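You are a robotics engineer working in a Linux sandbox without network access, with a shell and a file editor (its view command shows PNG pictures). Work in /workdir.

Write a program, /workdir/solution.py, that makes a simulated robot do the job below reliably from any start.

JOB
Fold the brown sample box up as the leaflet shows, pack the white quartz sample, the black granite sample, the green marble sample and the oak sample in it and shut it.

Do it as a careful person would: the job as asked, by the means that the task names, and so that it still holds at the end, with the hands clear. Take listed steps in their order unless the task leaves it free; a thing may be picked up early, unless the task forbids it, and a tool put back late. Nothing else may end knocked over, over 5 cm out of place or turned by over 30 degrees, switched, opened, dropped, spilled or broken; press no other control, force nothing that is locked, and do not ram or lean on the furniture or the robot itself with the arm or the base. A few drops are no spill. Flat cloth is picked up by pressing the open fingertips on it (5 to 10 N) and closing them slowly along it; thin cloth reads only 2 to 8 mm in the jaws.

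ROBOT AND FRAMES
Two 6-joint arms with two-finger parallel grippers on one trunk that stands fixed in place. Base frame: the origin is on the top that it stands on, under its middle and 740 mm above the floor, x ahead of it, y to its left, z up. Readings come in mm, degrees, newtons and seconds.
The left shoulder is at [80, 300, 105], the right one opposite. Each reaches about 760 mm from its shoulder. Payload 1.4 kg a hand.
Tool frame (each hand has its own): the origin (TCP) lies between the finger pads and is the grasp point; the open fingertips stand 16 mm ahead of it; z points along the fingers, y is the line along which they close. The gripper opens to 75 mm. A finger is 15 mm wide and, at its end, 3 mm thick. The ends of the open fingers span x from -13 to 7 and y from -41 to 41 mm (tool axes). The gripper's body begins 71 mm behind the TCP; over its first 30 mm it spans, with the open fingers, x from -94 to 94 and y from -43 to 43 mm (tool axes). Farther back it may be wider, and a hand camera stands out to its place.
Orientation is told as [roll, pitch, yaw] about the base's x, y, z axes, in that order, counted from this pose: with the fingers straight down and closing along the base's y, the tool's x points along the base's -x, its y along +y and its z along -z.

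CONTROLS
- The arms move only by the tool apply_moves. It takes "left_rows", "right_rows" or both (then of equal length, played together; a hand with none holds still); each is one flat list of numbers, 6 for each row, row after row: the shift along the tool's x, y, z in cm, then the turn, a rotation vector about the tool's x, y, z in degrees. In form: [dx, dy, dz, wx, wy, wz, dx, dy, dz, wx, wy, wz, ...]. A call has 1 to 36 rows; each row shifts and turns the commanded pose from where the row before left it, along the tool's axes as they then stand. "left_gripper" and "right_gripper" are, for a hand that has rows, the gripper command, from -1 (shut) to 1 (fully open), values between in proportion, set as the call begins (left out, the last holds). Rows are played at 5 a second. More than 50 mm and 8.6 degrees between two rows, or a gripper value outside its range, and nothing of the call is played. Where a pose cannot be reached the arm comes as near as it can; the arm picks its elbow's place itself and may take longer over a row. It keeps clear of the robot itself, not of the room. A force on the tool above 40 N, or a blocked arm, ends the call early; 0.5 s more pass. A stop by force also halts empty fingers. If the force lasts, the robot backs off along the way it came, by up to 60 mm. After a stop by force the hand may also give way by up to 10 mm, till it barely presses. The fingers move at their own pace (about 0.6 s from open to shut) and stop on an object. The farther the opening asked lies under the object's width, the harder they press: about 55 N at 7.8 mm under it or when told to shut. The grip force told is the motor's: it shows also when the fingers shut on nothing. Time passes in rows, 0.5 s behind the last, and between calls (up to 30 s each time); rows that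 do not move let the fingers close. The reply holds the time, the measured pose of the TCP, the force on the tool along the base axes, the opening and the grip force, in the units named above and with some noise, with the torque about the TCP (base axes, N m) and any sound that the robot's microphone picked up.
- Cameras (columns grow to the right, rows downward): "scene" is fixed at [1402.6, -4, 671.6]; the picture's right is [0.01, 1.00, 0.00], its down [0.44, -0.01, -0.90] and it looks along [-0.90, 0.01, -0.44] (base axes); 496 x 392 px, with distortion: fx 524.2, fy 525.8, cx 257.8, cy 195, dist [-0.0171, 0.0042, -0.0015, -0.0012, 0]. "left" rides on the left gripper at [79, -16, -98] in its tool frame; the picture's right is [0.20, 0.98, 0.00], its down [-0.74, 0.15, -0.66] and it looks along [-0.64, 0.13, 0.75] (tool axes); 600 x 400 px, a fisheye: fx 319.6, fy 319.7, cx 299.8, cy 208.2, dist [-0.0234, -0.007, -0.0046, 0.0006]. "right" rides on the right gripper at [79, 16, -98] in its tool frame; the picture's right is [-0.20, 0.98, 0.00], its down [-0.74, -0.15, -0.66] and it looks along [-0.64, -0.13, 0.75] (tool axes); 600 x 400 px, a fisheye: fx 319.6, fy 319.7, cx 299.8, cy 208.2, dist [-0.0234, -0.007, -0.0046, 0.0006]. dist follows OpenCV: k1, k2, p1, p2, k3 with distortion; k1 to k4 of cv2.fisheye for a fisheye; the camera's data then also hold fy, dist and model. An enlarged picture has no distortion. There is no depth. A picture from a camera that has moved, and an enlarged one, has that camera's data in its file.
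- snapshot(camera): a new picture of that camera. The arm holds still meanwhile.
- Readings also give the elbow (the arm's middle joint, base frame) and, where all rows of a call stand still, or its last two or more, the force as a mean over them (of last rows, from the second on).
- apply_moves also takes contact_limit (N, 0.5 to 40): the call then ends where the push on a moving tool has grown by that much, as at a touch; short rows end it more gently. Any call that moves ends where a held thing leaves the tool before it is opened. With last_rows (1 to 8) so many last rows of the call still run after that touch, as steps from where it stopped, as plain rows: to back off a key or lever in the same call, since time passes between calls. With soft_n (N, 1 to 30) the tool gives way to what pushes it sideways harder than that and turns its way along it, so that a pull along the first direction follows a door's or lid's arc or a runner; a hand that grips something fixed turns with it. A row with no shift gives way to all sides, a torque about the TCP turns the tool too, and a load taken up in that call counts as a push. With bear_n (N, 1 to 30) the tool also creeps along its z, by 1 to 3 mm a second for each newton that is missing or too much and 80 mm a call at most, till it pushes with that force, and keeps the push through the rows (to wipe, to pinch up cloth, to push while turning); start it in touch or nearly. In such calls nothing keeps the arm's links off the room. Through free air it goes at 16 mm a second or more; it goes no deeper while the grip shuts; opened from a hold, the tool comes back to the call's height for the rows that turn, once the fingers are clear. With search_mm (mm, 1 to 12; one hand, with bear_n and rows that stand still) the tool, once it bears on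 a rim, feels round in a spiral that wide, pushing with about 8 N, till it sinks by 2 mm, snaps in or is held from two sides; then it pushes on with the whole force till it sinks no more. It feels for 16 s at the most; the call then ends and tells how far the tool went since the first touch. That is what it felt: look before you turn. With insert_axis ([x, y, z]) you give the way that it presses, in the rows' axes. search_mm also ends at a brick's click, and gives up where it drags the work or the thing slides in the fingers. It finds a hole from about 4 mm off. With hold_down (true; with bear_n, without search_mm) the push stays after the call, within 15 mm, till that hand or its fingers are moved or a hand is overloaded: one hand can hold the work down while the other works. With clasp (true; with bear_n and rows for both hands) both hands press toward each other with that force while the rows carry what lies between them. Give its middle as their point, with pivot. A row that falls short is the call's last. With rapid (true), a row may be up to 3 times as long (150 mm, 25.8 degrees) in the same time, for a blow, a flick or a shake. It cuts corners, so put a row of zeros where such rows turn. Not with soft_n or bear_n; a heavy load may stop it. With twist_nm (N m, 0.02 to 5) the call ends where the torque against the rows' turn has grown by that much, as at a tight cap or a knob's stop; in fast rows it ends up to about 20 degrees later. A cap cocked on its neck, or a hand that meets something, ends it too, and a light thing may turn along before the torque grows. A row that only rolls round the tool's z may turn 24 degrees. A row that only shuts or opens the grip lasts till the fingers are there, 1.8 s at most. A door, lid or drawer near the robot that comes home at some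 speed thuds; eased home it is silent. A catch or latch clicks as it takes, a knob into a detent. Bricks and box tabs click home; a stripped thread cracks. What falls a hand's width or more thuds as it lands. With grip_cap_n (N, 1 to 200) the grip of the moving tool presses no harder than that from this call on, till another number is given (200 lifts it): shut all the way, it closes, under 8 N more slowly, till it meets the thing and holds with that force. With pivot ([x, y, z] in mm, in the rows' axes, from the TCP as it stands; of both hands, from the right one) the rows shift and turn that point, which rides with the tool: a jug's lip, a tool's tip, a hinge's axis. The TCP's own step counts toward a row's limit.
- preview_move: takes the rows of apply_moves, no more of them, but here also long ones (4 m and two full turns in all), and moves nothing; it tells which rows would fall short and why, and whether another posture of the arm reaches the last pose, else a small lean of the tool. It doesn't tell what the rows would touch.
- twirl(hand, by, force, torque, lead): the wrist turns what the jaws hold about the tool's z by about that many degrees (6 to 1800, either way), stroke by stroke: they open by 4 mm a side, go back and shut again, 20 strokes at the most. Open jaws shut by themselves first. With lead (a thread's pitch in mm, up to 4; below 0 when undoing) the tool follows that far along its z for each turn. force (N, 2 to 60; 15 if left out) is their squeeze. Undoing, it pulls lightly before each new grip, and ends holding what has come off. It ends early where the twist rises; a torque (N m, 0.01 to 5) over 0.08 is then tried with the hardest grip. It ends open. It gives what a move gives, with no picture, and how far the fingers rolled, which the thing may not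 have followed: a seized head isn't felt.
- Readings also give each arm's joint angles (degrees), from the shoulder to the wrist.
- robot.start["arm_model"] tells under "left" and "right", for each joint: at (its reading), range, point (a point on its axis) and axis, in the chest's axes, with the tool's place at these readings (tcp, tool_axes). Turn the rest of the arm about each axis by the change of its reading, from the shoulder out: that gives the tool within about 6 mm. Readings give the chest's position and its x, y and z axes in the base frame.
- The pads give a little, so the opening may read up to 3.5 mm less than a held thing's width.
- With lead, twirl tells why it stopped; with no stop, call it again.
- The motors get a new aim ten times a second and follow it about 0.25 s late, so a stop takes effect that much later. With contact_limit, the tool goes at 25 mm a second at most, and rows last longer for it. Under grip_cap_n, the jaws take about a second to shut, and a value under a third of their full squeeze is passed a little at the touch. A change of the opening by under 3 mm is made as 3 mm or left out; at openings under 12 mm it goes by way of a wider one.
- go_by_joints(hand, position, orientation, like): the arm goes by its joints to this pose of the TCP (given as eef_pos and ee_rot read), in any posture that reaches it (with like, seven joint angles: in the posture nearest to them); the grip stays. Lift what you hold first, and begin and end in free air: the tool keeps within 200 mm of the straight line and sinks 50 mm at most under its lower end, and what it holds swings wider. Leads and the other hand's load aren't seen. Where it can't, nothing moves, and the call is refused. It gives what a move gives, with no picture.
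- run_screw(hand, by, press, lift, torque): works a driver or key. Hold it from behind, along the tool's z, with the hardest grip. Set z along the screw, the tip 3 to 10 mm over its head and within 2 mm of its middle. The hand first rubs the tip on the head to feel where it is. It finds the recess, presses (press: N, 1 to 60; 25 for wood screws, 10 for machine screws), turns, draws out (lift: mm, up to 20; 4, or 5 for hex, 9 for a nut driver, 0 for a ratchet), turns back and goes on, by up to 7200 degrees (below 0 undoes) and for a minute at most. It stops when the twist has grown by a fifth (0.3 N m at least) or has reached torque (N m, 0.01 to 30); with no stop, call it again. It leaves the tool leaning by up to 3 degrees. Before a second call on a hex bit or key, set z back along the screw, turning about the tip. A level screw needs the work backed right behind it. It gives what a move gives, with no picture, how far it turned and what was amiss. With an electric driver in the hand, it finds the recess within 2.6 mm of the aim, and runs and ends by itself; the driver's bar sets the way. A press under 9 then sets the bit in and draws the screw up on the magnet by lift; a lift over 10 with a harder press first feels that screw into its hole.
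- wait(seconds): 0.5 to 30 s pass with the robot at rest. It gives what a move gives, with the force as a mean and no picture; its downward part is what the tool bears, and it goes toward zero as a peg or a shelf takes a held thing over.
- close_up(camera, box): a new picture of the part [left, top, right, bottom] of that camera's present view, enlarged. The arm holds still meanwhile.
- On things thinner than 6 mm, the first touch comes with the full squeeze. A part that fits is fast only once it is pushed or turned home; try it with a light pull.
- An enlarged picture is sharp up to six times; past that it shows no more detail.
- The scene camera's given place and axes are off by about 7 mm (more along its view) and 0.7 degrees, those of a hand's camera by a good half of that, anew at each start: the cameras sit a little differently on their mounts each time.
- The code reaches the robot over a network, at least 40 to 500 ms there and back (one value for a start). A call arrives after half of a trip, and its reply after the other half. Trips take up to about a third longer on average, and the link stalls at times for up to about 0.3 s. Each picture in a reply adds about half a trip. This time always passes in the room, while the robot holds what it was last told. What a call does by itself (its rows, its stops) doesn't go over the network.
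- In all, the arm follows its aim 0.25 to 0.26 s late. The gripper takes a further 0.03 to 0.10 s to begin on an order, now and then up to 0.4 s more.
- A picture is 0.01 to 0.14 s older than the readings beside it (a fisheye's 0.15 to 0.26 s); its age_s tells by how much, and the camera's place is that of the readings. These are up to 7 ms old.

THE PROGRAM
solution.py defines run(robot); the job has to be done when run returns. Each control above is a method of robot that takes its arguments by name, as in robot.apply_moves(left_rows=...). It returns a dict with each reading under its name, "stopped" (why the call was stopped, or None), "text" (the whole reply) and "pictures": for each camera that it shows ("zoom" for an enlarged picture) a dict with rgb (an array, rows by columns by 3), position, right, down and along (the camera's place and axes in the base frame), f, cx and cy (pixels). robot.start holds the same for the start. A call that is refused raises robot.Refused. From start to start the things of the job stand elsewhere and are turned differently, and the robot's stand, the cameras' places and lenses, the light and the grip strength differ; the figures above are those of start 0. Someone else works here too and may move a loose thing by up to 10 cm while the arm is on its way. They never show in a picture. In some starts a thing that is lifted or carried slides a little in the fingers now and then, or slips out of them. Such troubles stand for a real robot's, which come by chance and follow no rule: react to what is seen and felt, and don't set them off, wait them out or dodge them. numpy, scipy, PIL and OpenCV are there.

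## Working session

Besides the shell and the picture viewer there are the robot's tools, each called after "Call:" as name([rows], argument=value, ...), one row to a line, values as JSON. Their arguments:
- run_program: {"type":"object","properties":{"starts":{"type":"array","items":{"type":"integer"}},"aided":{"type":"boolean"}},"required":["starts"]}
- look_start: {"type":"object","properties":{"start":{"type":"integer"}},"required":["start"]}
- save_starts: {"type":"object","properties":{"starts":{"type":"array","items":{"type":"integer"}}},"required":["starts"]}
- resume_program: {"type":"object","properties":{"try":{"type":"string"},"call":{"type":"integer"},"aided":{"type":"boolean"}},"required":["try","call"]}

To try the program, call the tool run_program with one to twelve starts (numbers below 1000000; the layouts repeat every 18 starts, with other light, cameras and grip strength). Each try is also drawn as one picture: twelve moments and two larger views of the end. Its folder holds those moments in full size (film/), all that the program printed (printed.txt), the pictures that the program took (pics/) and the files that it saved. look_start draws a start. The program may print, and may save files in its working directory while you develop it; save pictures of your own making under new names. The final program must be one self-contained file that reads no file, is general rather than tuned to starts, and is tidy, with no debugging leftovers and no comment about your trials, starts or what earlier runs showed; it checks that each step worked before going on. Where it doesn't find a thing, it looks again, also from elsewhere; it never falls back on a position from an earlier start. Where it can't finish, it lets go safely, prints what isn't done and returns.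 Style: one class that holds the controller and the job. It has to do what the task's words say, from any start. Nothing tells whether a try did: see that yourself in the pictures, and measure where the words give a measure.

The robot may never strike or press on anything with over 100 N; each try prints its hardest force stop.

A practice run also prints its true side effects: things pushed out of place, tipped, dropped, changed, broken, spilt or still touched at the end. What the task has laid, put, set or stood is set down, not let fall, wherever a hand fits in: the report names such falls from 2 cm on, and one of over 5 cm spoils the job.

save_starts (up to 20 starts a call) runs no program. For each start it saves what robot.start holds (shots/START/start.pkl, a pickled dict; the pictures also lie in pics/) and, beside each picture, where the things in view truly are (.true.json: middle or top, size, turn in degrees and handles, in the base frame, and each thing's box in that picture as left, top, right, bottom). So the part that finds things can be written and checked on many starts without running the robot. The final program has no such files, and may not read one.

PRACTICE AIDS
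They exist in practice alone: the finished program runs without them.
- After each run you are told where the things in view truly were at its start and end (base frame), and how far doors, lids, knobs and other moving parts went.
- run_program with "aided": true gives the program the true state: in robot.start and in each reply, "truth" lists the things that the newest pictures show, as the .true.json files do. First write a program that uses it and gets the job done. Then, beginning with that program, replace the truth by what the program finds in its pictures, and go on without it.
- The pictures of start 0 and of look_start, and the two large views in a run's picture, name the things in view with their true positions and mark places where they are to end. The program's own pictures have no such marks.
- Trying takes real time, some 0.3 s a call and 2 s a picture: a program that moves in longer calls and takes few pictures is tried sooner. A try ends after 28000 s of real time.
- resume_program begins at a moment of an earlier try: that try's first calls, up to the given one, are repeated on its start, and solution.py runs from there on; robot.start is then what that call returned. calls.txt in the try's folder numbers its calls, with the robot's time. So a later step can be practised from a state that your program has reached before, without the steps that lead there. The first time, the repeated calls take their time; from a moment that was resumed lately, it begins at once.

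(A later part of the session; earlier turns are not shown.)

Call:
run_program(starts=[6,0,3,9], aided=true)

```text
start 6: the program ran to its end; ended at 1100 s after 484 calls; force stops 0; side effects: none; picture: runs/061_start6/film.png
truly, at the start (base frame, mm): brown sample box middle [239.0, -90.0, 2.0], turned 73.0 degrees; white quartz sample middle [400.0, 159.0, 14.0], turned -176.0 degrees; brown sample box inside top [237.0, -89.0, 3.0], turned 73.0 degrees; black granite sample middle [308.0, 244.0, 14.0], turned -176.0 degrees; green marble sample middle [321.0, 148.0, 14.0], turned -168.0 degrees; oak sample middle [388.0, 254.0, 14.0], turned -175.0 degrees; blue sample tray middle [354.0, 201.0, 6.0], turned -172.0 degrees; brown sample box left front ear middle [307.0, -216.0, 2.0], turned to -0.0 degrees (shut 90.0, open 0.0); brown sample box inner wall middle [387.0, -135.0, 2.0], turned to -0.0 degrees (shut 90.0, open 0.0); brown sample box wall top middle [361.0, -127.0, 2.0], turned to -0.0 degrees (shut 90.0, open 0.0); brown sample box front wall middle [335.0, -119.0, 2.0], turned to -0.0 degrees (shut 90.0, open 0.0); brown sample box left side middle [209.0, -186.0, 2.0], turned to -0.0 degrees (shut 90.0, open 0.0); brown sample box right front ear middle [366.0, -24.0, 2.0], turned to -0.0 degrees (shut 90.0, open 0.0); brown sample box right side middle [268.0, 6.0, 2.0], turned to -0.0 degrees (shut 90.0, open 0.0); brown sample box left back ear middle [114.0, -157.0, 2.0], turned to 0.0 degrees (shut 90.0, open 0.0); brown sample box right back ear middle [172.0, 35.0, 2.0], turned to 0.0 degrees (shut 90.0, open 0.0)
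truly, at the end (base frame, mm): brown sample box middle [221.0, -114.0, 2.0], turned 78.0 degrees; white quartz sample middle [400.0, 159.0, 14.0], turned -176.0 degrees; brown sample box inside top [220.0, -114.0, 3.0], turned 78.0 degrees; black granite sample middle [308.0, 244.0, 14.0], turned -176.0 degrees; green marble sample middle [321.0, 148.0, 14.0], turned -168.0 degrees; oak sample middle [388.0, 254.0, 14.0], turned -175.0 degrees; brown sample box left front ear middle [301.0, -233.0, 2.0], turned to 0.1 degrees (shut 90.0, open 0.0); red t-shirt middle [78.0, 531.0, 34.0], its own corners (two of the hem, then the upper outer ends) [[115.0, 537.0, 1.0], [67.0, 503.0, 1.0], [34.0, 442.0, 1.0], [83.0, 598.0, 1.0]], the middle of its top edge [51.0, 509.0, 60.0], 17% lying open; brown sample box left side middle [201.0, -212.0, 2.0], turned to 0.3 degrees (shut 90.0, open 0.0); blue sample tray middle [354.0, 201.0, 6.0], turned -172.0 degrees; brown sample box left back ear middle [103.0, -192.0, 2.0], turned to 0.2 degrees (shut 90.0, open 0.0); brown sample box front wall middle [320.0, -134.0, 2.0], turned to 0.0 degrees (shut 90.0, open 0.0); brown sample box wall top middle [347.0, -140.0, 2.0], turned to 0.0 degrees (shut 90.0, open 0.0); brown sample box inner wall middle [373.0, -145.0, 2.0], turned to -0.0 degrees (shut 90.0, open 0.0); brown sample box back wall middle [123.0, -94.0, 2.0], turned to 0.0 degrees (shut 90.0, open 0.0); brown sample box left lid wing middle [8.0, -162.0, 2.0], turned to 0.3 degrees (shut 90.0, open 0.0)
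truly, parts that move: brown sample box left front ear turns from 90 (shut) to 0 (open) degrees: -0 at the start, -0 to 0.1 on the way, 0.1 at the end; brown sample box inner wall turns from 90 (shut) to 0 (open) degrees: -0 at the start, -0 to -0 on the way, -0 at the end; brown sample box wall top turns from 90 (shut) to 0 (open) degrees: -0 at the start, -0 to -0 on the way, 0 at the end; brown sample box front wall turns from 90 (shut) to 0 (open) degrees: -0 at the start, -0 to 0.2 on the way, 0 at the end; brown sample box left side turns from 90 (shut) to 0 (open) degrees: -0 at the start, -0 to 0.3 on the way, 0.3 at the end; brown sample box right front ear turns from 90 (shut) to 0 (open) degrees: -0 at the start, -0 to -0 on the way, 0 at the end; brown sample box right side turns from 90 (shut) to 0 (open) degrees: -0 at the start, -0 to 0.3 on the way, 0.3 at the end; brown sample box left back ear turns from 90 (shut) to 0 (open) degrees: 0 at the start, 0 to 0.3 on the way, 0.2 at the end

[439 1004s]    -4,2,2 e-4,2,-1 F1,-0,-9 op60  | | box 2,-8,1
[440 1007s]    11,-9,3 e-7,-4,-0 F3,0,-9 op60  | | box 34,-6,5
[441 1009s]    14,-4,78 e-4,0,-0 F0,0,-0 op60  | | box 35,-5,5
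[445 1017s] track at 224,-84,81 err -8,-1,-1 s0.35/350 l0.35/227 s0.36/213
[445 1017s] measure True 2 s0.55/318 l0.46/221
[445 1017s] inspect at 224,-84,81 err -8,-1,-1 s0.55/318 l0.46/221
[445 1017s] DO move the box 220,-100,150 left (0, 135, 25) room 40 
[448 1028s] track at 224,-84,81 err -7,-1,-1 s0.55/361 l0.43/237
[449 1031s]    1,2,77 e1,2,-1 F0,0,1 op60  | | box 2,-7,1
[450 1033s]    1,1,6 e1,1,3 F-1,0,-10 op60  | | box 2,-7,1
[451 1036s]    11,-8,7 e26,-2,4 F-7,-1,-15 op60  | | box -13,-6,1
[452 1038s]    -12,-6,73 e2,0,-5 F0,1,2 op60  | | box -22,-5,-1
[455 1040s] track at 218,-108,79 err -6,-1,88 s0.24/310 l0.21/228
[455 1040s] OVERRIDE place
[455 1040s] measure True 2 s0.55/324 l0.47/234
[455 1040s] inspect at 218,-108,79 err -8,-1,-1 s0.55/324 l0.47/234
[455 1040s] DO move the box 220,-100,150 left (0, 180, 25) room 40 
[458 1045s] track at 218,-108,79 err -8,-1,-1 s0.55/367 l0.50/232
[459 1048s]    2,1,76 e2,1,-2 F0,0,1 op60  | | box 3,-8,1
[460 1050s]    2,1,6 e2,1,3 F-1,-0,-11 op60  | | box 3,-8,1
[461 1053s]    30,7,6 e19,15,3 F-1,-4,-15 op60  | | box 2,-8,1
[462 1055s]    14,-5,73 e3,3,-5 F0,0,2 op60  | | box 0,-9,0
[465 1058s] track at 219,-111,78 err -6,-0,89 s0.24/308 l0.21/228
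[465 1058s] OVERRIDE place
[465 1058s] measure True 2 s0.55/325 l0.47/232
[465 1058s] inspect at 219,-111,78 err -8,-1,-1 s0.55/325 l0.47/232
[465 1058s] DO move the box 220,-100,150 left (0, 180, 25) room 40 
[468 1063s] track at 219,-111,78 err -8,-1,-1 s0.55/367 l0.51/229
[469 1066s]    3,2,75 e3,2,-3 F0,0,1 op60  | | box 2,-7,1
[470 1068s]    3,1,6 e3,1,3 F-1,-0,-11 op60  | | box 2,-7,1
[471 1071s]    32,9,6 e18,15,3 F-1,-4,-15 op60  | | box 2,-7,1
[472 1073s]    17,-5,71 e3,1,-7 F1,1,2 op60  | | box -0,-10,1
[476 1075s] track at 221,-114,78 err -8,-1,-1 s0.28/332 l0.24/260 s0.27/234
[476 1075s] measure True 2 s0.55/326 l0.47/233
[476 1075s] inspect at 221,-114,78 err -8,-1,-1 s0.55/326 l0.47/233
Trying to fold the left side up: the box does not get to its place.
[481 1090s] track at 221,-114,78 err -8,-1,-1 s0.56/375 r0.52/287
[481 1090s] measure True 2 s0.56/375 r0.52/287 LS 0
[481 1090s] inspect at 221,-114,78 err -8,-1,-1 s0.56/375 r0.52/287 LS 0/0
Not done: could not fold the left side up or go on from there, since it has been tried four times.
[484 1100s] END cpu 383

start 0: the program ran to its end; ended at 1496 s after 569 calls; force stops 1, the hardest at 40 N; side effects: none; picture: runs/061_start0/film.png
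truly, at the start (base frame, mm): brown sample box middle [181.0, -24.0, 2.0], turned 44.0 degrees; white quartz sample middle [527.0, 187.0, 14.0], turned -154.0 degrees; brown sample box inside top [179.0, -23.0, 3.0], turned 44.0 degrees; black granite sample middle [410.0, 230.0, 14.0], turned -154.0 degrees; green marble sample middle [458.0, 147.0, 14.0], turned -146.0 degrees; oak sample middle [479.0, 270.0, 14.0], turned -153.0 degrees; blue sample tray middle [469.0, 209.0, 6.0], turned -150.0 degrees; brown sample box inner wall middle [288.0, -136.0, 2.0], turned to 0.0 degrees (shut 90.0, open 0.0); brown sample box wall top middle [269.0, -116.0, 2.0], turned to -0.0 degrees (shut 90.0, open 0.0); brown sample box front wall middle [250.0, -97.0, 2.0], turned to -0.0 degrees (shut 90.0, open 0.0); brown sample box left front ear middle [179.0, -167.0, 2.0], turned to -0.0 degrees (shut 90.0, open 0.0); brown sample box right back ear middle [183.0, 118.0, 2.0], turned to 0.0 degrees (shut 90.0, open 0.0); brown sample box right front ear middle [324.0, -28.0, 2.0], turned to -0.0 degrees (shut 90.0, open 0.0); brown sample box right side middle [253.0, 46.0, 2.0], turned to -0.0 degrees (shut 90.0, open 0.0); brown sample box right lid wing middle [107.0, 182.0, 2.0], turned to 0.0 degrees (shut 90.0, open 0.0); brown sample box left side middle [108.0, -94.0, 2.0], turned to -0.0 degrees (shut 90.0, open 0.0)
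truly, at the end (base frame, mm): brown sample box middle [280.0, 87.0, 2.0], turned 39.0 degrees; white quartz sample middle [527.0, 187.0, 14.0], turned -154.0 degrees; brown sample box inside top [279.0, 88.0, 3.0], turned 39.0 degrees; black granite sample middle [410.0, 230.0, 14.0], turned -154.0 degrees; green marble sample middle [458.0, 147.0, 14.0], turned -146.0 degrees; oak sample middle [479.0, 270.0, 14.0], turned -153.0 degrees; brown sample box right lid wing middle [225.0, 298.0, 2.0], turned to 0.1 degrees (shut 90.0, open 0.0); brown sample box lid flap middle [99.0, 310.0, 2.0], turned to 0.0 degrees (shut 90.0, open 0.0); brown sample box lid middle [156.0, 239.0, 2.0], turned to -0.1 degrees (shut 90.0, open 0.0); brown sample box right back ear middle [276.0, 177.0, 30.0], turned to 91.8 degrees (shut 90.0, open 0.0); red t-shirt middle [114.0, 567.0, 34.0], its own corners (two of the hem, then the upper outer ends) [[150.0, 572.0, 1.0], [102.0, 538.0, 1.0], [69.0, 477.0, 1.0], [118.0, 633.0, 1.0]], the middle of its top edge [86.0, 545.0, 60.0], 17% lying open; brown sample box back wall middle [216.0, 165.0, 2.0], turned to 0.0 degrees (shut 90.0, open 0.0); brown sample box right side middle [343.0, 137.0, 25.0], turned to 80.1 degrees (shut 90.0, open 0.0); brown sample box left back ear middle [182.0, 108.0, 35.0], turned to 79.5 degrees (shut 90.0, open 0.0); brown sample box left lid wing middle [84.0, 185.0, 2.0], turned to 0.1 degrees (shut 90.0, open 0.0); blue sample tray middle [469.0, 209.0, 6.0], turned -150.0 degrees
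truly, parts that move: brown sample box inner wall turns from 90 (shut) to 0 (open) degrees: 0 at the start, -0.1 to 13.4 on the way, -0.1 at the end; brown sample box wall top turns from 90 (shut) to 0 (open) degrees: -0 at the start, -0 to 16.8 on the way, 4.6 at the end; brown sample box front wall turns from 90 (shut) to 0 (open) degrees: -0 at the start, -3.1 to 114 on the way, 53.3 at the end; brown sample box left front ear turns from 90 (shut) to 0 (open) degrees: -0 at the start, -2.5 to 154.6 on the way, 88.4 at the end; brown sample box right back ear turns from 90 (shut) to 0 (open) degrees: 0 at the start, -2.4 to 172 on the way, 91.8 at the end; brown sample box right front ear turns from 90 (shut) to 0 (open) degrees: -0 at the start, -2.4 to 154.6 on the way, 90.9 at the end; brown sample box right side turns from 90 (shut) to 0 (open) degrees: -0 at the start, -0 to 135.6 on the way, 80.1 at the end; brown sample box right lid wing turns from 90 (shut) to 0 (open) degrees: 0 at the start, 0 to 0.1 on the way, 0.1 at the end
arm on the other arm); the commanded pose is now the measured one.
[530 1386s] ['right hand out of reach, approached as far as the arm can: row 4 (row 4: the arm would meet the other arm; short by 13.0 mm and 0.0 degrees)']
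[533 1391s] track at 273,97,38 err -17,-8,-5 s0.23/344 r0.29/282 LS 79/65 LBE 91/80
[533 1391s] measure False 2 s0.25/343 r0.29/281 FW 48 IW 123
[535 1398s] measure False 3 s0.26/345 r0.29/216 r0.27/211 FW 45 IW 117
[537 1406s] measure True 4 s0.26/332 r0.23/203 r0.28/207 r0.19/190 FW 51 IW 15
[537 1406s] inspect at 274,97,38 err -18,-8,-4 s0.26/332 r0.23/203 r0.28/207 r0.19/190 FW 51/60 IW 15/1 LS 79/65 LBE 91/80
[537 1406s] OVERRIDE angles
[540 1412s] track at 274,97,38 err -4,-4,-1 s0.44/401 r0.43/297 FW 45/60 LBE 91/80
[540 1412s] measure True 2 s0.46/401 r0.43/297 FW 63 WT 3 IW -3 LS 66 LFE 87 RS 78 RFE 84
[540 1412s] inspect at 274,97,38 err -4,-4,-1 s0.46/401 r0.43/297 FW 63/60 WT 3/6 IW -3/1 LS 66/65 LFE 87/88 LBE 91/80 RS 78/80 RFE 84/91
[540 1412s] STEP fold the left back ear in cpu 298
[540 1412s] DO fold the left back ear in  right (1,) room 18 hold 35,-20,2 z-31,-31,-90
[543 1420s] track at 279,87,39 err -9,6,-2 s0.33/356 l0.37/174
[545 1432s] ['right hand out of reach, approached as far as the arm can: row 24 (row 24: the arm would meet the other arm; short by 28.0 mm and 5.0 degrees)']
Trying to fold the left back ear in: a move fell short.
[552 1444s] track at 280,88,39 err -3,-3,-1 s0.50/363 r0.48/242
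[552 1444s] measure True 2 s0.51/363 r0.48/242 LBE 81
[552 1444s] inspect at 280,88,39 err -3,-3,-1 s0.51/363 r0.48/242 LBE 81/80
[552 1444s] STEP fold the left side up cpu 302
[552 1444s] DO fold the left side up  right (1,) room 15 hold 25,0,2 z-44,-44,-79
[555 1452s] track at 280,88,39 err -3,-3,-1 s0.50/345 l0.54/187
[559 1461s] track at 280,87,39 err -3,-2,-1 s0.49/279 r0.43/167
[560 1465s]    -108,-39,113 e6,-39,33 F5,11,-24 op16 H-1,-1,-17 | FW=53 WT=5 LS=65 LBE=80 | box 3,-0,1
[561 1466s]    -98,-30,66 e16,-30,36 F5,11,-26 op16 H-1,-1,-17 | | box 3,-0,1
[562 1470s]    2,-47,87 e42,-47,56 F13,12,-26 op16 H-4,-1,-17 | | box 3,-0,1
[564 1481s]    -93,-41,115 e6,-41,35 F5,11,-24 op16 H-1,-1,-17 | | box 3,-0,1
[568 1488s] track at 280,87,39 err -2,-3,-1 s0.52/364 r0.45/254
[568 1488s] measure True 2 s0.52/364 r0.44/252 LS 63
[568 1488s] inspect at 280,87,39 err -2,-3,-1 s0.52/364 r0.44/252 LS 63/65
Not done: could not fold the left side up or go on from there, since it has been tried four times.
[569 1496s] END cpu 308

start 3: the program ran to its end; ended at 1993 s after 736 calls; force stops 0; side effects: none; picture: runs/061_start3/film.png
truly, at the start (base frame, mm): brown sample box middle [250.0, -185.0, 2.0], turned 131.0 degrees; white quartz sample middle [430.0, 1.0, 14.0], turned 41.0 degrees; brown sample box inside top [248.0, -186.0, 3.0], turned 131.0 degrees; black granite sample middle [555.0, -11.0, 14.0], turned 41.0 degrees; green marble sample middle [487.0, 57.0, 14.0], turned 49.0 degrees; oak sample middle [498.0, -67.0, 14.0], turned 42.0 degrees; brown sample box left side middle [316.0, -260.0, 2.0], turned to -0.0 degrees (shut 90.0, open 0.0); brown sample box left front ear middle [393.0, -193.0, 2.0], turned to -0.0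 degrees (shut 90.0, open 0.0); brown sample box left back ear middle [241.0, -326.0, 2.0], turned to 0.0 degrees (shut 90.0, open 0.0); brown sample box front wall middle [325.0, -118.0, 2.0], turned to -0.0 degrees (shut 90.0, open 0.0); brown sample box wall top middle [346.0, -100.0, 2.0], turned to -0.0 degrees (shut 90.0, open 0.0); brown sample box inner wall middle [366.0, -82.0, 2.0], turned to 0.0 degrees (shut 90.0, open 0.0); brown sample box back wall middle [174.0, -251.0, 2.0], turned to -0.0 degrees (shut 90.0, open 0.0); red t-shirt middle [184.0, 425.0, 34.0], its own corners (two of the hem, then the upper outer ends) [[221.0, 431.0, 1.0], [173.0, 397.0, 1.0], [140.0, 336.0, 1.0], [189.0, 491.0, 1.0]], the middle of its top edge [157.0, 403.0, 60.0], 17% lying open; brown sample box left lid wing middle [159.0, -384.0, 2.0], turned to 0.0 degrees (shut 90.0, open 0.0); brown sample box right side middle [183.0, -109.0, 2.0], turned to -0.0 degrees (shut 90.0, open 0.0)
truly, at the end (base frame, mm): brown sample box middle [355.0, -267.0, 2.0], turned 160.0 degrees; white quartz sample middle [437.0, 15.0, 14.0], turned 37.0 degrees; brown sample box inside top [354.0, -268.0, 3.0], turned 160.0 degrees; black granite sample middle [560.0, -5.0, 14.0], turned 37.0 degrees; green marble sample middle [497.0, 67.0, 14.0], turned 45.0 degrees; oak sample middle [500.0, -58.0, 14.0], turned 38.0 degrees; red t-shirt middle [184.0, 425.0, 34.0], its own corners (two of the hem, then the upper outer ends) [[221.0, 431.0, 1.0], [173.0, 397.0, 1.0], [140.0, 336.0, 1.0], [189.0, 491.0, 1.0]], the middle of its top edge [157.0, 403.0, 60.0], 17% lying open; brown sample box back wall middle [321.0, -362.0, 2.0], turned to 0.0 degrees (shut 90.0, open 0.0);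 brown sample box lid middle [289.0, -452.0, 2.0], turned to -0.0 degrees (shut 90.0, open 0.0); brown sample box right lid wing middle [203.0, -424.0, 2.0], turned to 0.1 degrees (shut 90.0, open 0.0); brown sample box right back ear middle [227.0, -327.0, 2.0], turned to 0.2 degrees (shut 90.0, open 0.0); brown sample box left back ear middle [398.0, -389.0, 25.0], turned to -0.4 degrees (shut 90.0, open 0.0); brown sample box left lid wing middle [373.0, -485.0, 2.0], turned to 0.1 degrees (shut 90.0, open 0.0); brown sample box lid flap middle [259.0, -537.0, 2.0], turned to 0.0 degrees (shut 90.0, open 0.0); brown sample box right side middle [260.0, -233.0, 2.0], turned to 0.0 degrees (shut 90.0, open 0.0); brown sample box left side middle [432.0, -294.0, 25.0], turned to 77.9 degrees (shut 90.0, open 0.0)
truly, parts that move: brown sample box left side turns from 90 (shut) to 0 (open) degrees: -0 at the start, -0 to 134.5 on the way, 77.9 at the end; brown sample box left front ear turns from 90 (shut) to 0 (open) degrees: -0 at the start, -0.6 to -0 on the way, -0.5 at the end; brown sample box left back ear turns from 90 (shut) to 0 (open) degrees: 0 at the start, -0.6 to 0.3 on the way, -0.4 at the end; brown sample box front wall turns from 90 (shut) to 0 (open) degrees: -0 at the start, -0 to 1.1 on the way, 0 at the end; brown sample box wall top turns from 90 (shut) to 0 (open) degrees: -0 at the start, -0 to 0.9 on the way, 0.6 at the end; brown sample box inner wall turns from 90 (shut) to 0 (open) degrees: 0 at the start, 0 to 0.8 on the way, 0.6 at the end; brown sample box back wall turns from 90 (shut) to 0 (open) degrees: -0 at the start, -0 to 0.1 on the way, 0 at the end; brown sample box left lid wing turns from 90 (shut) to 0 (open) degrees: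 0 at the start, 0 to 0.2 on the way, 0.1 at the end
 1,-1,0
[689 1855s]    -3,-3,2 e-3,-3,-1 F0,1,-8 op60  | | box 1,-1,0
[690 1860s]    47,-15,3 e4,-1,-0 F2,-0,-9 op60  | | box 1,-1,0
[691 1862s]    41,-16,71 e-2,-2,-7 F0,0,5 op60  | | box 1,-1,0
[695 1868s] track at 355,-267,160 err 0,-1,-0 s0.53/306 l0.47/237 s0.53/203
[695 1868s] measure True 2 s0.54/305 l0.46/251
[695 1868s] inspect at 355,-267,160 err 0,-1,-0 s0.54/305 l0.46/251
[695 1868s] DO move the box 320,-240,-100 right (0, 135, 5) room 40 
[698 1882s] track at 355,-267,160 err 0,-1,-0 s0.51/344 r0.42/219
[699 1886s]    -2,-4,75 e-2,-4,-3 F0,1,2 op60  | | box 1,-1,0
[700 1888s]    -5,-5,3 e-5,-5,-0 F0,1,-8 op60  | | box 1,-1,0
[701 1893s]    45,-16,3 e3,-2,-0 F2,-0,-9 op60  | | box 1,-1,0
[702 1895s]    39,-18,72 e-4,-4,-6 F1,0,4 op60  | | box 1,-1,0
[706 1901s] track at 355,-267,160 err 0,-1,-0 s0.52/307 l0.46/248 s0.52/203
[706 1901s] measure True 2 s0.54/305 l0.46/248
[706 1901s] inspect at 355,-267,160 err 0,-1,-0 s0.54/305 l0.46/248
[706 1901s] DO move the box 320,-240,-100 right (0, 135, 5) room 40 
[709 1915s] track at 355,-267,160 err 0,-1,-0 s0.50/344 r0.42/218
[710 1918s]    -3,-4,74 e-3,-4,-4 F0,1,3 op60  | | box 1,-1,0
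[711 1920s]    -5,-4,3 e-5,-4,-0 F0,1,-8 op60  | | box 1,-1,0
[712 1925s]    45,-17,3 e3,-3,-0 F2,-0,-9 op60  | | box 1,-1,0
[713 1928s]    41,-18,69 e-2,-4,-9 F1,0,6 op60  | | box 1,-1,0
[717 1933s] track at 355,-267,160 err 0,-1,0 s0.54/306 l0.47/230 s0.53/203
[717 1933s] measure True 2 s0.54/306 l0.47/230
[717 1933s] inspect at 355,-267,160 err 0,-1,0 s0.54/306 l0.47/230
[717 1933s] DO move the box 320,-240,-100 right (0, 135, 5) room 40 
[720 1948s] track at 355,-267,160 err 0,-1,0 s0.51/343 r0.41/217
[721 1951s]    -2,-3,74 e-2,-3,-4 F0,1,3 op60  | | box 0,-0,-0
[722 1953s]    -3,-3,3 e-3,-3,-0 F0,1,-8 op60  | | box 0,-0,-0
[723 1958s]    46,-15,2 e4,-1,-1 F2,-0,-9 op60  | | box 0,-0,-0
[724 1960s]    40,-17,69 e-3,-3,-9 F1,0,6 op60  | | box 0,-0,-0
[728 1966s] track at 355,-267,160 err 0,-0,0 s0.54/307 l0.47/251 s0.53/203
[728 1966s] measure True 2 s0.54/306 l0.46/252
[728 1966s] inspect at 355,-267,160 err 0,-0,0 s0.54/306 l0.46/252
Trying to fold the right side up: the box does not get to its place.
[733 1981s] track at 355,-267,160 err -0,-1,0 s0.52/359 l0.53/301
[733 1981s] measure True 2 s0.52/359 l0.53/301 RS 0
[733 1981s] inspect at 355,-267,160 err -0,-1,0 s0.52/359 l0.53/301 RS 0/0
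Not done: could not fold the right side up or go on from there, since it has been tried four times.
[736 1992s] END cpu 631

start 9: the program ran to its end; ended at 1445 s after 714 calls; force stops 0; side effects: none; picture: runs/061_start9/film.png
truly, at the start (base frame, mm): brown sample box middle [307.0, -93.0, 2.0], turned 17.0 degrees; white quartz sample middle [560.0, 67.0, 14.0], turned -148.0 degrees; brown sample box inside top [307.0, -91.0, 3.0], turned 17.0 degrees; black granite sample middle [439.0, 97.0, 14.0], turned -148.0 degrees; green marble sample middle [495.0, 20.0, 14.0], turned -140.0 degrees; oak sample middle [503.0, 144.0, 14.0], turned -147.0 degrees; brown sample box inner wall middle [353.0, -241.0, 2.0], turned to 0.0 degrees (shut 90.0, open 0.0); brown sample box wall top middle [345.0, -216.0, 2.0], turned to -0.0 degrees (shut 90.0, open 0.0); brown sample box front wall middle [337.0, -189.0, 2.0], turned to -0.0 degrees (shut 90.0, open 0.0); brown sample box right front ear middle [434.0, -161.0, 2.0], turned to -0.0 degrees (shut 90.0, open 0.0); brown sample box left front ear middle [242.0, -221.0, 2.0], turned to -0.0 degrees (shut 90.0, open 0.0); brown sample box right lid wing middle [335.0, 124.0, 2.0], turned to 0.0 degrees (shut 90.0, open 0.0); brown sample box lid flap middle [223.0, 181.0, 2.0], turned to 0.0 degrees (shut 90.0, open 0.0); brown sample box right side middle [404.0, -63.0, 2.0], turned to -0.0 degrees (shut 90.0, open 0.0); red t-shirt middle [184.0, 425.0, 34.0], its own corners (two of the hem, then the upper outer ends) [[221.0, 431.0, 1.0], [173.0, 397.0, 1.0], [140.0, 336.0, 1.0], [189.0, 491.0, 1.0]], the middle of its top edge [157.0, 403.0, 60.0], 17% lying open; blue sample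 tray middle [499.0, 82.0, 6.0], turned -144.0 degrees
truly, at the end (base frame, mm): brown sample box middle [309.0, -98.0, 2.0], turned 32.0 degrees; white quartz sample middle [560.0, 67.0, 14.0], turned -148.0 degrees; brown sample box inside top [308.0, -96.0, 3.0], turned 32.0 degrees; black granite sample middle [439.0, 97.0, 14.0], turned -148.0 degrees; green marble sample middle [495.0, 20.0, 14.0], turned -140.0 degrees; oak sample middle [503.0, 144.0, 14.0], turned -147.0 degrees; red t-shirt middle [184.0, 425.0, 34.0], its own corners (two of the hem, then the upper outer ends) [[221.0, 431.0, 1.0], [173.0, 397.0, 1.0], [140.0, 336.0, 1.0], [189.0, 491.0, 1.0]], the middle of its top edge [157.0, 403.0, 60.0], 17% lying open; brown sample box left front ear middle [295.0, -228.0, 25.0], turned to -0.2 degrees (shut 90.0, open 0.0); brown sample box inner wall middle [392.0, -229.0, 2.0], turned to -0.0 degrees (shut 90.0, open 0.0); brown sample box wall top middle [377.0, -206.0, 2.0], turned to -0.0 degrees (shut 90.0, open 0.0); brown sample box left side middle [240.0, -141.0, 25.0], turned to 78.8 degrees (shut 90.0, open 0.0); brown sample box front wall middle [363.0, -183.0, 2.0], turned to 0.1 degrees (shut 90.0, open 0.0); brown sample box lid flap middle [154.0, 145.0, 2.0], turned to 0.0 degrees (shut 90.0, open 0.0); brown sample box right lid wing middle [278.0, 119.0, 2.0], turned to -0.0 degrees (shut 90.0, open 0.0); brown sample box right front ear middle [448.0, -130.0, 2.0], turned to -0.0 degrees (shut 90.0, open 0.0); brown sample box left back ear middle [186.0, -57.0, 25.0], turned to -0.2 degrees (shut 90.0, open 0.0)
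truly, parts that move: brown sample box inner wall turns from 90 (shut) to 0 (open) degrees: 0 at the start, 0 to 0 on the way, -0 at the end; brown sample box wall top turns from 90 (shut) to 0 (open) degrees: -0 at the start, -0 to -0 on the way, -0 at the end; brown sample box front wall turns from 90 (shut) to 0 (open) degrees: -0 at the start, -0 to 0.2 on the way, 0.1 at the end; brown sample box right front ear turns from 90 (shut) to 0 (open) degrees: -0 at the start, -0 to -0 on the way, -0 at the end; brown sample box left front ear turns from 90 (shut) to 0 (open) degrees: -0 at the start, -0.3 to -0 on the way, -0.2 at the end; brown sample box right lid wing turns from 90 (shut) to 0 (open) degrees: 0 at the start, 0 to 0 on the way, -0 at the end; brown sample box lid flap turns from 90 (shut) to 0 (open) degrees: 0 at the start, 0 to 0 on the way, 0 at the end; brown sample box right side turns from 90 (shut) to 0 (open) degrees: -0 at the start, -0 to 0.1 on the way, 0.1 at the end
43/232
[670 1367s]    -5,3,69 e-5,3,-9 F-1,-1,5 op60  | | box 4,-1,0
[671 1369s]    -3,4,3 e-3,4,-0 F0,-1,-9 op60  | | box 4,-1,0
[672 1371s]    -14,7,3 e-9,5,-0 F-1,-0,-9 op60  | | box 4,-1,0
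[673 1374s]    -11,4,66 e-6,2,-12 F-0,-0,7 op60  | | box 4,-1,0
[676 1376s] track at 309,-98,32 err -4,-1,0 s0.54/256 r0.49/308
[676 1376s] measure True 2 s0.54/256 r0.49/308
[676 1376s] inspect at 309,-98,32 err -4,-1,0 s0.54/256 r0.49/308
[676 1376s] DO move the box 300,-100,60 right (0, 0, 5) room 40 
[679 1381s] track at 309,-98,32 err -4,-1,0 s0.57/302 r0.42/231
[680 1384s]    -5,3,69 e-5,3,-9 F-0,-1,5 op60  | | box 4,-1,-0
[681 1386s]    -4,4,3 e-4,4,-0 F0,-0,-9 op60  | | box 4,-1,-0
[682 1389s]    -11,8,3 e-6,6,-0 F-1,-0,-9 op60  | | box 4,-1,-0
[683 1391s]    -9,6,66 e-4,4,-12 F-0,-1,7 op60  | | box 4,-1,-0
[686 1393s] track at 309,-98,32 err -4,-1,0 s0.54/256 r0.50/310
[686 1393s] measure True 2 s0.54/256 r0.50/310
[686 1393s] inspect at 309,-98,32 err -4,-1,0 s0.54/256 r0.50/310
[686 1393s] DO move the box 300,-100,60 right (0, 0, 5) room 40 
[689 1398s] track at 309,-98,32 err -4,-1,0 s0.57/302 r0.41/229
[690 1401s]    -4,5,68 e-4,5,-10 F-1,-1,6 op60  | | box 4,-1,-0
[691 1403s]    -3,5,3 e-3,5,-0 F0,-1,-9 op60  | | box 4,-1,-0
[692 1406s]    -16,7,3 e-11,5,-0 F-0,-0,-9 op60  | | box 4,-1,-0
[693 1408s]    -10,6,67 e-5,4,-11 F-0,-1,7 op60  | | box 4,-1,-0
[696 1410s] track at 309,-98,32 err -4,-1,0 s0.54/257 r0.48/309
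[696 1410s] measure True 2 s0.54/257 r0.49/309
[696 1410s] inspect at 309,-98,32 err -4,-1,0 s0.54/257 r0.49/309
[696 1410s] DO move the box 300,-100,60 right (0, 0, 5) room 40 
[699 1416s] track at 309,-98,32 err -4,-1,0 s0.57/302 r0.42/229
[700 1419s]    -5,4,69 e-5,4,-9 F-0,-1,5 op60  | | box 4,-1,-0
[701 1421s]    -5,4,3 e-5,4,-0 F0,-1,-9 op60  | | box 4,-1,-0
[702 1424s]    -16,8,3 e-11,6,-0 F-0,-0,-9 op60  | | box 4,-1,-0
[703 1426s]    -11,7,66 e-5,5,-12 F-0,-1,7 op60  | | box 4,-1,-0
[706 1428s] track at 309,-98,32 err -4,-1,0 s0.54/256 r0.49/310
[706 1428s] measure True 2 s0.54/257 r0.49/310
[706 1428s] inspect at 309,-98,32 err -4,-1,0 s0.54/257 r0.49/310
Trying to fold the right side up: the box does not get to its place.
[711 1436s] track at 309,-98,32 err -4,-1,0 s0.57/302 r0.43/199
[711 1436s] measure True 2 s0.57/302 r0.43/199 RS -3
[711 1436s] inspect at 309,-98,32 err -4,-1,0 s0.57/302 r0.43/199 RS -3/0
Not done: could not fold the right side up or go on from there, since it has been tried four times.
[714 1445s] END cpu 525
```

```bash
cd /workdir; head -150 runs/061_start0/printed.txt | cut -c1-190
```

```text
[23 59s] found at 181,-24,44 err -5,-1,-0 r0.40/286 r0.42/210 s0.61/367
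[23 59s] mount [-2.3 -7.2  2.1] [-3.7  1.6  4.8] offs [0. 0. 0. 0. 0. 0.] [-0.2 -0.   0.2  1.2 -1.4 -0.8] [-15.7  -4.6   0.3  -0.5  -0.6   0.3]
[23 59s] white quartz 513,234,21 e-14,47 black granite 413,232,27 e3,2 green marble 459,146,30 e1,-1 oak 483,270,27 e4,0
[23 59s] STEP fold the left side up cpu 22
[23 59s] goal 300,-80,50 14s
[23 59s] DO move the box 300,-80,50 left (0, 225, 5) room 40 
[26 81s] track at 181,-24,44 err -5,-1,-0 s0.60/364 l0.35/201
[27 85s]    -1,0,77 e-1,0,-1 F0,0,0 op60  | | box 4,-3,0
[28 87s]    -1,1,3 e-1,1,0 F0,-0,-9 op60  | | box 4,-3,0
[29 92s]    51,-118,2 e-1,8,-1 F1,-3,-9 op60  | | box 44,-86,4
[30 94s]    50,-125,76 e-2,1,-2 F0,-0,1 op60  | | box 44,-86,4
[33 100s] track at 267,-57,48 err 27,-33,-0 s0.34/386 r0.21/283
[33 100s] OVERRIDE place
[33 100s] measure True 2 s0.60/374 r0.49/262
[33 100s] inspect at 267,-57,48 err -8,-1,-0 s0.60/374 r0.49/262
[33 100s] DO move the box 300,-80,50 left (0, 270, 25) room 40 
[36 108s] track at 267,-57,48 err -7,-2,-0 s0.60/366 l0.34/157
[37 112s]    1,2,78 e1,2,-0 F-0,-0,-0 op60  | | box 6,-4,0
[38 114s]    -1,1,6 e-1,1,3 F0,-1,-10 op60  | | box 6,-4,0
[39 117s]    7,-27,5 e-4,17,2 F1,-6,-13 op60  | | box 11,-25,1
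[40 120s]    9,-41,74 e-2,3,-4 F0,0,1 op60  | | box 11,-27,1
[43 124s] track at 288,-69,49 err -7,-2,-0 s0.60/381 r0.50/281
[43 124s] measure True 2 s0.60/381 r0.49/281
[43 124s] inspect at 288,-69,49 err -7,-2,-0 s0.60/381 r0.49/281
[43 124s] DO move the box 300,-80,50 left (0, 270, 25) room 40 
[46 133s] track at 288,-69,49 err -7,-2,-0 s0.60/365 l0.34/156
[47 137s]    0,2,78 e0,2,-0 F-0,-0,-0 op60  | | box 6,-4,0
[48 139s]    0,1,6 e0,1,3 F-0,-1,-11 op60  | | box 6,-4,0
[49 142s]    2,-2,5 e-4,17,2 F1,-6,-13 op60  | | box 7,-6,0
[50 144s]    5,-17,75 e-1,3,-3 F0,0,1 op60  | | box 6,-9,0
[53 149s] track at 292,-72,49 err -7,-1,-0 s0.61/383 r0.50/280
[53 149s] measure True 2 s0.61/383 r0.50/280
[53 149s] inspect at 292,-72,49 err -7,-1,-0 s0.61/383 r0.50/280
[53 149s] DO fold the left side up  right (1,) room 27 hold 25,0,2 z-44,-44,-79
[56 156s] track at 292,-72,49 err -6,-2,-0 s0.61/350 l0.33/164
[60 165s] track at 292,-72,49 err -6,-2,-0 s0.61/307 r0.40/116
[61 169s]    -113,-1,66 e-1,-1,-1 F0,0,0 op40 H-1,-0,-15 | | box 5,-3,0
[62 171s]    -111,-1,1 e1,-1,5 F1,1,-5 op40 H-1,-0,-15 | | box 5,-3,0
[63 173s]    -98,-3,2 e2,-3,-1 F15,0,-5 op41 H-9,-0,-15 | | box 5,-3,0
[64 175s]    -96,-3,13 e3,-3,-1 F15,0,1 op41 H-9,-0,-15 | LS=16 | box 6,-3,0
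[65 177s]    15,-19,46 e107,-19,21 F4,1,-3 op40 H-7,0,-14 | LS=8 | box 2,-2,0
[66 179s]    -109,-1,16 e2,-1,1 F-0,0,-0 op40 H1,0,-14 | | box 1,-2,0
[67 180s]    -111,-1,4 e1,-1,2 F1,1,-2 op40 H1,0,-14 | | box 1,-2,0
[68 182s]    -105,-2,4 e-2,-2,-1 F7,0,-2 op41 H-2,0,-14 | | box 1,-2,0
[69 183s]    -103,-2,4 e-2,-2,-1 F12,1,-3 op41 H-5,1,-14 | | box 1,-2,0
[70 185s]    -92,-3,24 e5,-3,2 F12,1,-1 op41 H-6,0,-14 | LS=35 | box 4,-1,1
[71 187s]    -57,-3,41 e31,-3,8 F6,-0,-2 op40 H-5,0,-14 | LS=88 | box 4,-1,1
[72 188s]    -52,-3,40 e28,-3,2 F3,-1,1 op40 H-3,0,-14 | LS=97 | box 4,-1,1
[73 191s]    -37,-2,34 e3,-2,1 F5,1,-3 op17 H-2,0,-14 | LS=135 | box 4,-1,1
[75 202s]    -99,-1,80 e-1,-1,-1 F-0,-0,0 op16 H0,-0,-15 | LS=80 | box 4,-1,1
[79 209s] track at 290,-71,50 err -5,-2,-1 s0.61/397 r0.50/345
[79 209s] measure True 2 s0.61/397 r0.50/345 LS 78
[79 209s] inspect at 290,-71,50 err -5,-2,-1 s0.61/397 r0.50/345 LS 78/80
[79 209s] STEP fold the right side up cpu 58
[79 209s] DO fold the right side up  left (-1,) room 15 hold -25,0,2 z62,-0,-79
[82 216s] track at 290,-71,50 err -5,-2,-1 s0.59/394 r0.50/254
[86 225s] track at 292,-70,50 err -7,-3,-1 s0.51/328 l0.34/127
[87 229s]    112,2,67 e0,2,1 F-0,-0,-0 op40 H2,-0,-17 | LS=76 | box 7,-4,1
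[88 231s]    111,-0,1 e-1,-0,5 F-0,0,-2 op40 H1,-0,-16 | | box 7,-4,1
[89 233s]    98,1,2 e-3,1,-1 F-15,-0,-6 op41 H11,-0,-17 | | box 7,-4,1
[90 234s]    97,1,10 e-2,1,-4 F-15,-0,2 op41 H11,0,-16 | RS=12 | box 7,-4,1
[91 236s]    95,1,12 e3,1,-14 F-16,-0,0 op41 H11,-0,-17 | RS=18 | box 7,-4,1
[92 238s]    112,1,13 e1,1,-3 F-0,-0,1 op40 H1,-0,-16 | RS=5 | box 7,-4,1
[93 240s]    112,1,4 e-0,1,2 F-0,0,-1 op40 H1,-0,-16 | | box 7,-4,1
[94 241s]    101,1,5 e-2,1,-0 F-6,-0,-2 op40 H4,0,-15 | | box 7,-4,1
[95 243s]    98,1,5 e-2,1,0 F-11,-0,-2 op41 H8,-0,-17 | | box 7,-4,1
[96 245s]    95,1,19 e-2,1,-4 F-12,-0,2 op41 H9,-0,-17 | RS=23 | box 7,-4,1
[97 246s]    87,1,32 e-2,1,-2 F-9,-0,-1 op41 H7,-0,-16 | RS=44 | box 7,-4,1
[98 248s]    74,1,41 e-6,1,3 F-6,0,-3 op40 H6,-0,-17 | RS=66 | box 7,-4,1
[99 251s]    39,1,33 e-1,1,0 F-4,0,-2 op16 H3,0,-15 | RS=135 | box 7,-4,1
[101 262s]    98,-0,80 e-0,-0,-1 F0,0,0 op16 H1,-0,-16 | RS=80 | box 7,-4,1
[105 270s] track at 292,-70,50 err -6,-2,-1 s0.58/361 l0.42/322
[105 270s] measure True 2 s0.58/361 l0.43/323 RS 78
[105 270s] inspect at 292,-70,50 err -6,-2,-1 s0.58/361 l0.43/323 RS 78/80
[105 270s] STEP fold the left front ear in cpu 64
[105 270s] DO fold the left front ear in  right (-1,) room 40 hold 35,20,2 z-31,-31,-90
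[108 278s] track at 292,-70,50 err -6,-3,-1 s0.59/362 l0.42/179
[112 287s] track at 292,-70,50 err -6,-2,-1 s0.59/308 r0.40/148
[113 291s]    -139,-111,81 e-1,0,1 F0,0,-1 op55 H-0,-0,-13 | | box 6,-3,1
[114 296s]    -94,-89,32 e-6,-33,2 F2,8,-3 op55 H-1,-2,-15 | LS=96 LFE=29 | box 6,9,-2
[115 298s]    -84,-64,30 e-18,-23,0 F4,6,-3 op24 H-1,-2,-15 | FW=-3 LS=105 LFE=16 | box 6,9,-2
[116 300s]    -76,-56,77 e-3,-2,-3 F0,0,2 op44 H-1,-2,-15 | FW=0 LS=80 LFE=12 | box 7,9,-2
[120 308s] track at 285,-63,47 err -6,-1,-1 s0.56/366 r0.50/283 LFE 80/12
[120 308s] measure True 2 s0.57/365 r0.50/284 LFE 12
[120 308s] inspect at 285,-63,47 err -6,-1,-1 s0.57/365 r0.50/284 LFE 12/12
[120 308s] STEP fold the left front ear in cpu 69
[120 308s] DO fold the left front ear in  right (-1,) room 40 hold 35,20,2 z-0,-44,-90
[123 316s] track at 285,-63,47 err -5,-1,-1 s0.60/352 l0.37/205
[127 324s] track at 285,-63,47 err -5,-1,-1 s0.62/319 r0.32/139
[128 328s]    -131,-115,80 e-1,-0,-0 F0,0,0 op54 H-0,-1,-13 | | box 5,-3,1
[129 332s]    -92,-54,29 e-5,2,-1 F-1,1,0 op54 H0,-1,-13 | LS=77 LFE=149 | box 5,-3,1
[130 334s]    -70,-44,29 e-3,-3,-1 F0,1,0 op24 H-0,-1,-13 | LS=86 LFE=152 | box 5,-3,1
[131 336s]    -75,-55,77 e-2,-1,-3 F-0,-0,2 op45 H-0,-1,-13 | LS=71 LFE=83 | box 5,-3,1
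[135 344s] track at 285,-63,47 err -6,-2,-1 s0.55/360 r0.47/310
[135 344s] measure True 2 s0.55/360 r0.47/310 LFE 84
[135 344s] inspect at 285,-63,47 err -6,-2,-1 s0.55/360 r0.47/310 LFE 84/83
[135 344s] STEP fold the left back ear in cpu 74
[135 344s] DO fold the left back ear in  right (1,) room 5 hold 35,-20,2 z-44,0,-90
[138 351s] track at 285,-63,47 err -6,-2,-1 s0.58/325 l0.39/166
[142 363s] track at 285,-63,47 err -5,-2,-1 s0.58/253 r0.40/160
[143 366s]    -138,111,79 e-1,-0,-1 F-0,0,1 op54 H-0,0,-12 | | box 5,-2,1
[144 372s]    -93,54,29 e-6,-1,-1 F-0,-1,0 op55 H-0,1,-12 | LS=76 LBE=151 | box 5,-3,1
[145 374s]    -70,43,28 e-3,2,-2 F0,-0,1 op24 H-0,0,-11 | LS=86 LBE=155 | box 5,-3,1
[146 376s]    -74,42,29 e2,3,-1 F-0,-0,1 op8 H-0,0,-11 | LS=90 LBE=172 | box 5,-3,1
[147 378s]    -75,54,77 e-2,-0,-3 F-0,0,2 op45 H-0,0,-11 | LS=73 LBE=94 | box 5,-3,1
[151 386s] track at 285,-64,47 err -5,-1,-1 s0.58/355 r0.44/282
[151 386s] measure True 2 s0.59/355 r0.44/284 LBE 93
[151 386s] inspect at 285,-64,47 err -5,-1,-1 s0.59/355 r0.44/284 LBE 93/94
[151 386s] STEP fold the right front ear in cpu 80
[151 386s] DO fold the right front ear in  right (1,) room 34 hold -35,20,2 z-0,-44,-90
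[154 394s] track at 285,-64,47 err -5,-1,-1 s0.57/356 l0.38/194
[158 406s] track at 285,-64,47 err -5,-2,-1 s0.57/249 r0.33/167
[159 410s]    136,-128,77 e-1,1,-3 F-0,0,1 op55 H0,-1,-13 | LBE=91 | box 5,-3,1
[160 415s]    72,-76,39 e-16,-3,9 F4,1,-4 op55 H-0,-1,-13 | RFE=99 | box 6,-2,1
[161 417s]    67,-67,33 e1,-8,3 F-0,1,-1 op24 H0,-1,-13 | RS=92 RFE=130 | box 6,-2,1
[162 419s]    72,-74,76 e-1,-2,-4 F-0,1,2 op45 H0,-1,-13 | RS=80 RFE=67 | box 6,-2,1
[166 427s] track at 285,-64,47 err -5,-1,-1 s0.59/348 r0.40/229
[166 427s] measure True 2 s0.60/347 r0.40/228 RFE 69
[166 427s] inspect at 285,-64,47 err -5,-1,-1 s0.60/347 r0.40/228 RFE 69/67
[166 427s] STEP fold the right back ear in cpu 86
[166 427s] DO fold the right back ear in  left (-1,) room 40 hold -35,-20,2 z44,-0,-90
[169 432s] track at 285,-64,47 err -5,-2,-1 s0.57/357 r0.44/205
[173 442s] track at 285,-63,47 err -5,-2,-1 s0.55/308 l0.39/160
[174 445s]    137,130,80 e0,1,-0 F0,0,0 op54 H-0,0,-11 | | box 5,-2,1
[175 450s]    78,85,36 e-9,12,6 F3,-2,-3 op55 H-2,1,-9 | RS=88 RBE=68 | box 10,-8,-5
[176 452s]    61,75,35 e-6,15,5 F2,-2,-2 op24 H-2,1,-8 | RS=92 RBE=79 | box 11,-10,-7
[177 454s]    62,73,38 e-14,15,8 F2,-2,-3 op6 H-3,1,-8 | | box 13,-10,-8
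[178 457s]    73,74,75 e0,2,-5 F0,-0,3 op45 H-3,1,-8 | RS=80 RBE=42 | box 13,-10,-8
[182 466s] track at 297,-63,38 err -6,-3,-0 s0.54/366 l0.41/342 RBE 95/42
[182 466s] measure True 2 s0.55/366 l0.41/342 RBE 42
[182 466s] inspect at 297,-63,38 err -6,-3,-0 s0.55/366 l0.41/342 RBE 42/42
[182 466s] STEP fold the right back ear in cpu 91
[182 466s] DO fold the right back ear in  left (-1,) room 35 hold -35,-20,2 z44,-0,-90
[185 476s] track at 297,-63,38 err -6,-3,-0 s0.58/351 r0.41/203
[189 485s] track at 297,-63,38 err -6,-3,-0 s0.56/313 l0.39/169
[190 489s]    109,134,80 e1,0,-0 F-0,0,0 op55 H1,-0,-12 | | box 6,-1,0
[191 493s]    90,67,32 e2,-6,2 F1,-0,-1 op55 H0,0,-12 | RS=73 RBE=129 | box 6,-1,0
[192 495s]    71,65,32 e5,6,2 F-1,-1,-1 op24 H1,-0,-12 | RS=82 RBE=139 | box 6,-1,0
[193 497s]    77,64,32 e2,7,2 F-1,-1,-1 op6 H1,-0,-12 | RS=88 RBE=172 | box 6,-1,0
[194 499s]    74,75,76 e1,2,-4 F-0,-0,2 op44 H1,-0,-12 | RS=80 RBE=93 | box 6,-1,0
[198 506s] track at 297,-63,38 err -5,-2,-0 s0.59/343 r0.44/256
[198 506s] measure True 2 s0.59/343 r0.45/257 RBE 93
[198 506s] inspect at 297,-63,38 err -5,-2,-0 s0.59/343 r0.45/257 RBE 93/93
[198 506s] STEP fold the front wall up cpu 97
[198 506s] goal 300,60,40 1s
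[198 506s] DO move the box 300,60,40 left (0, 270, 25) room 40 
[201 516s] track at 297,-63,38 err -5,-2,-0 s0.59/334 l0.41/175
[202 520s]    2,1,77 e2,1,-1 F-0,0,0 op60  | | box 5,-1,0
[203 522s]    1,0,5 e1,0,2 F-0,-1,-10 op59  | | box 5,-1,0
[204 527s]    82,88,5 e-1,-7,2 F2,3,-8 op60  | | box 68,65,4
```

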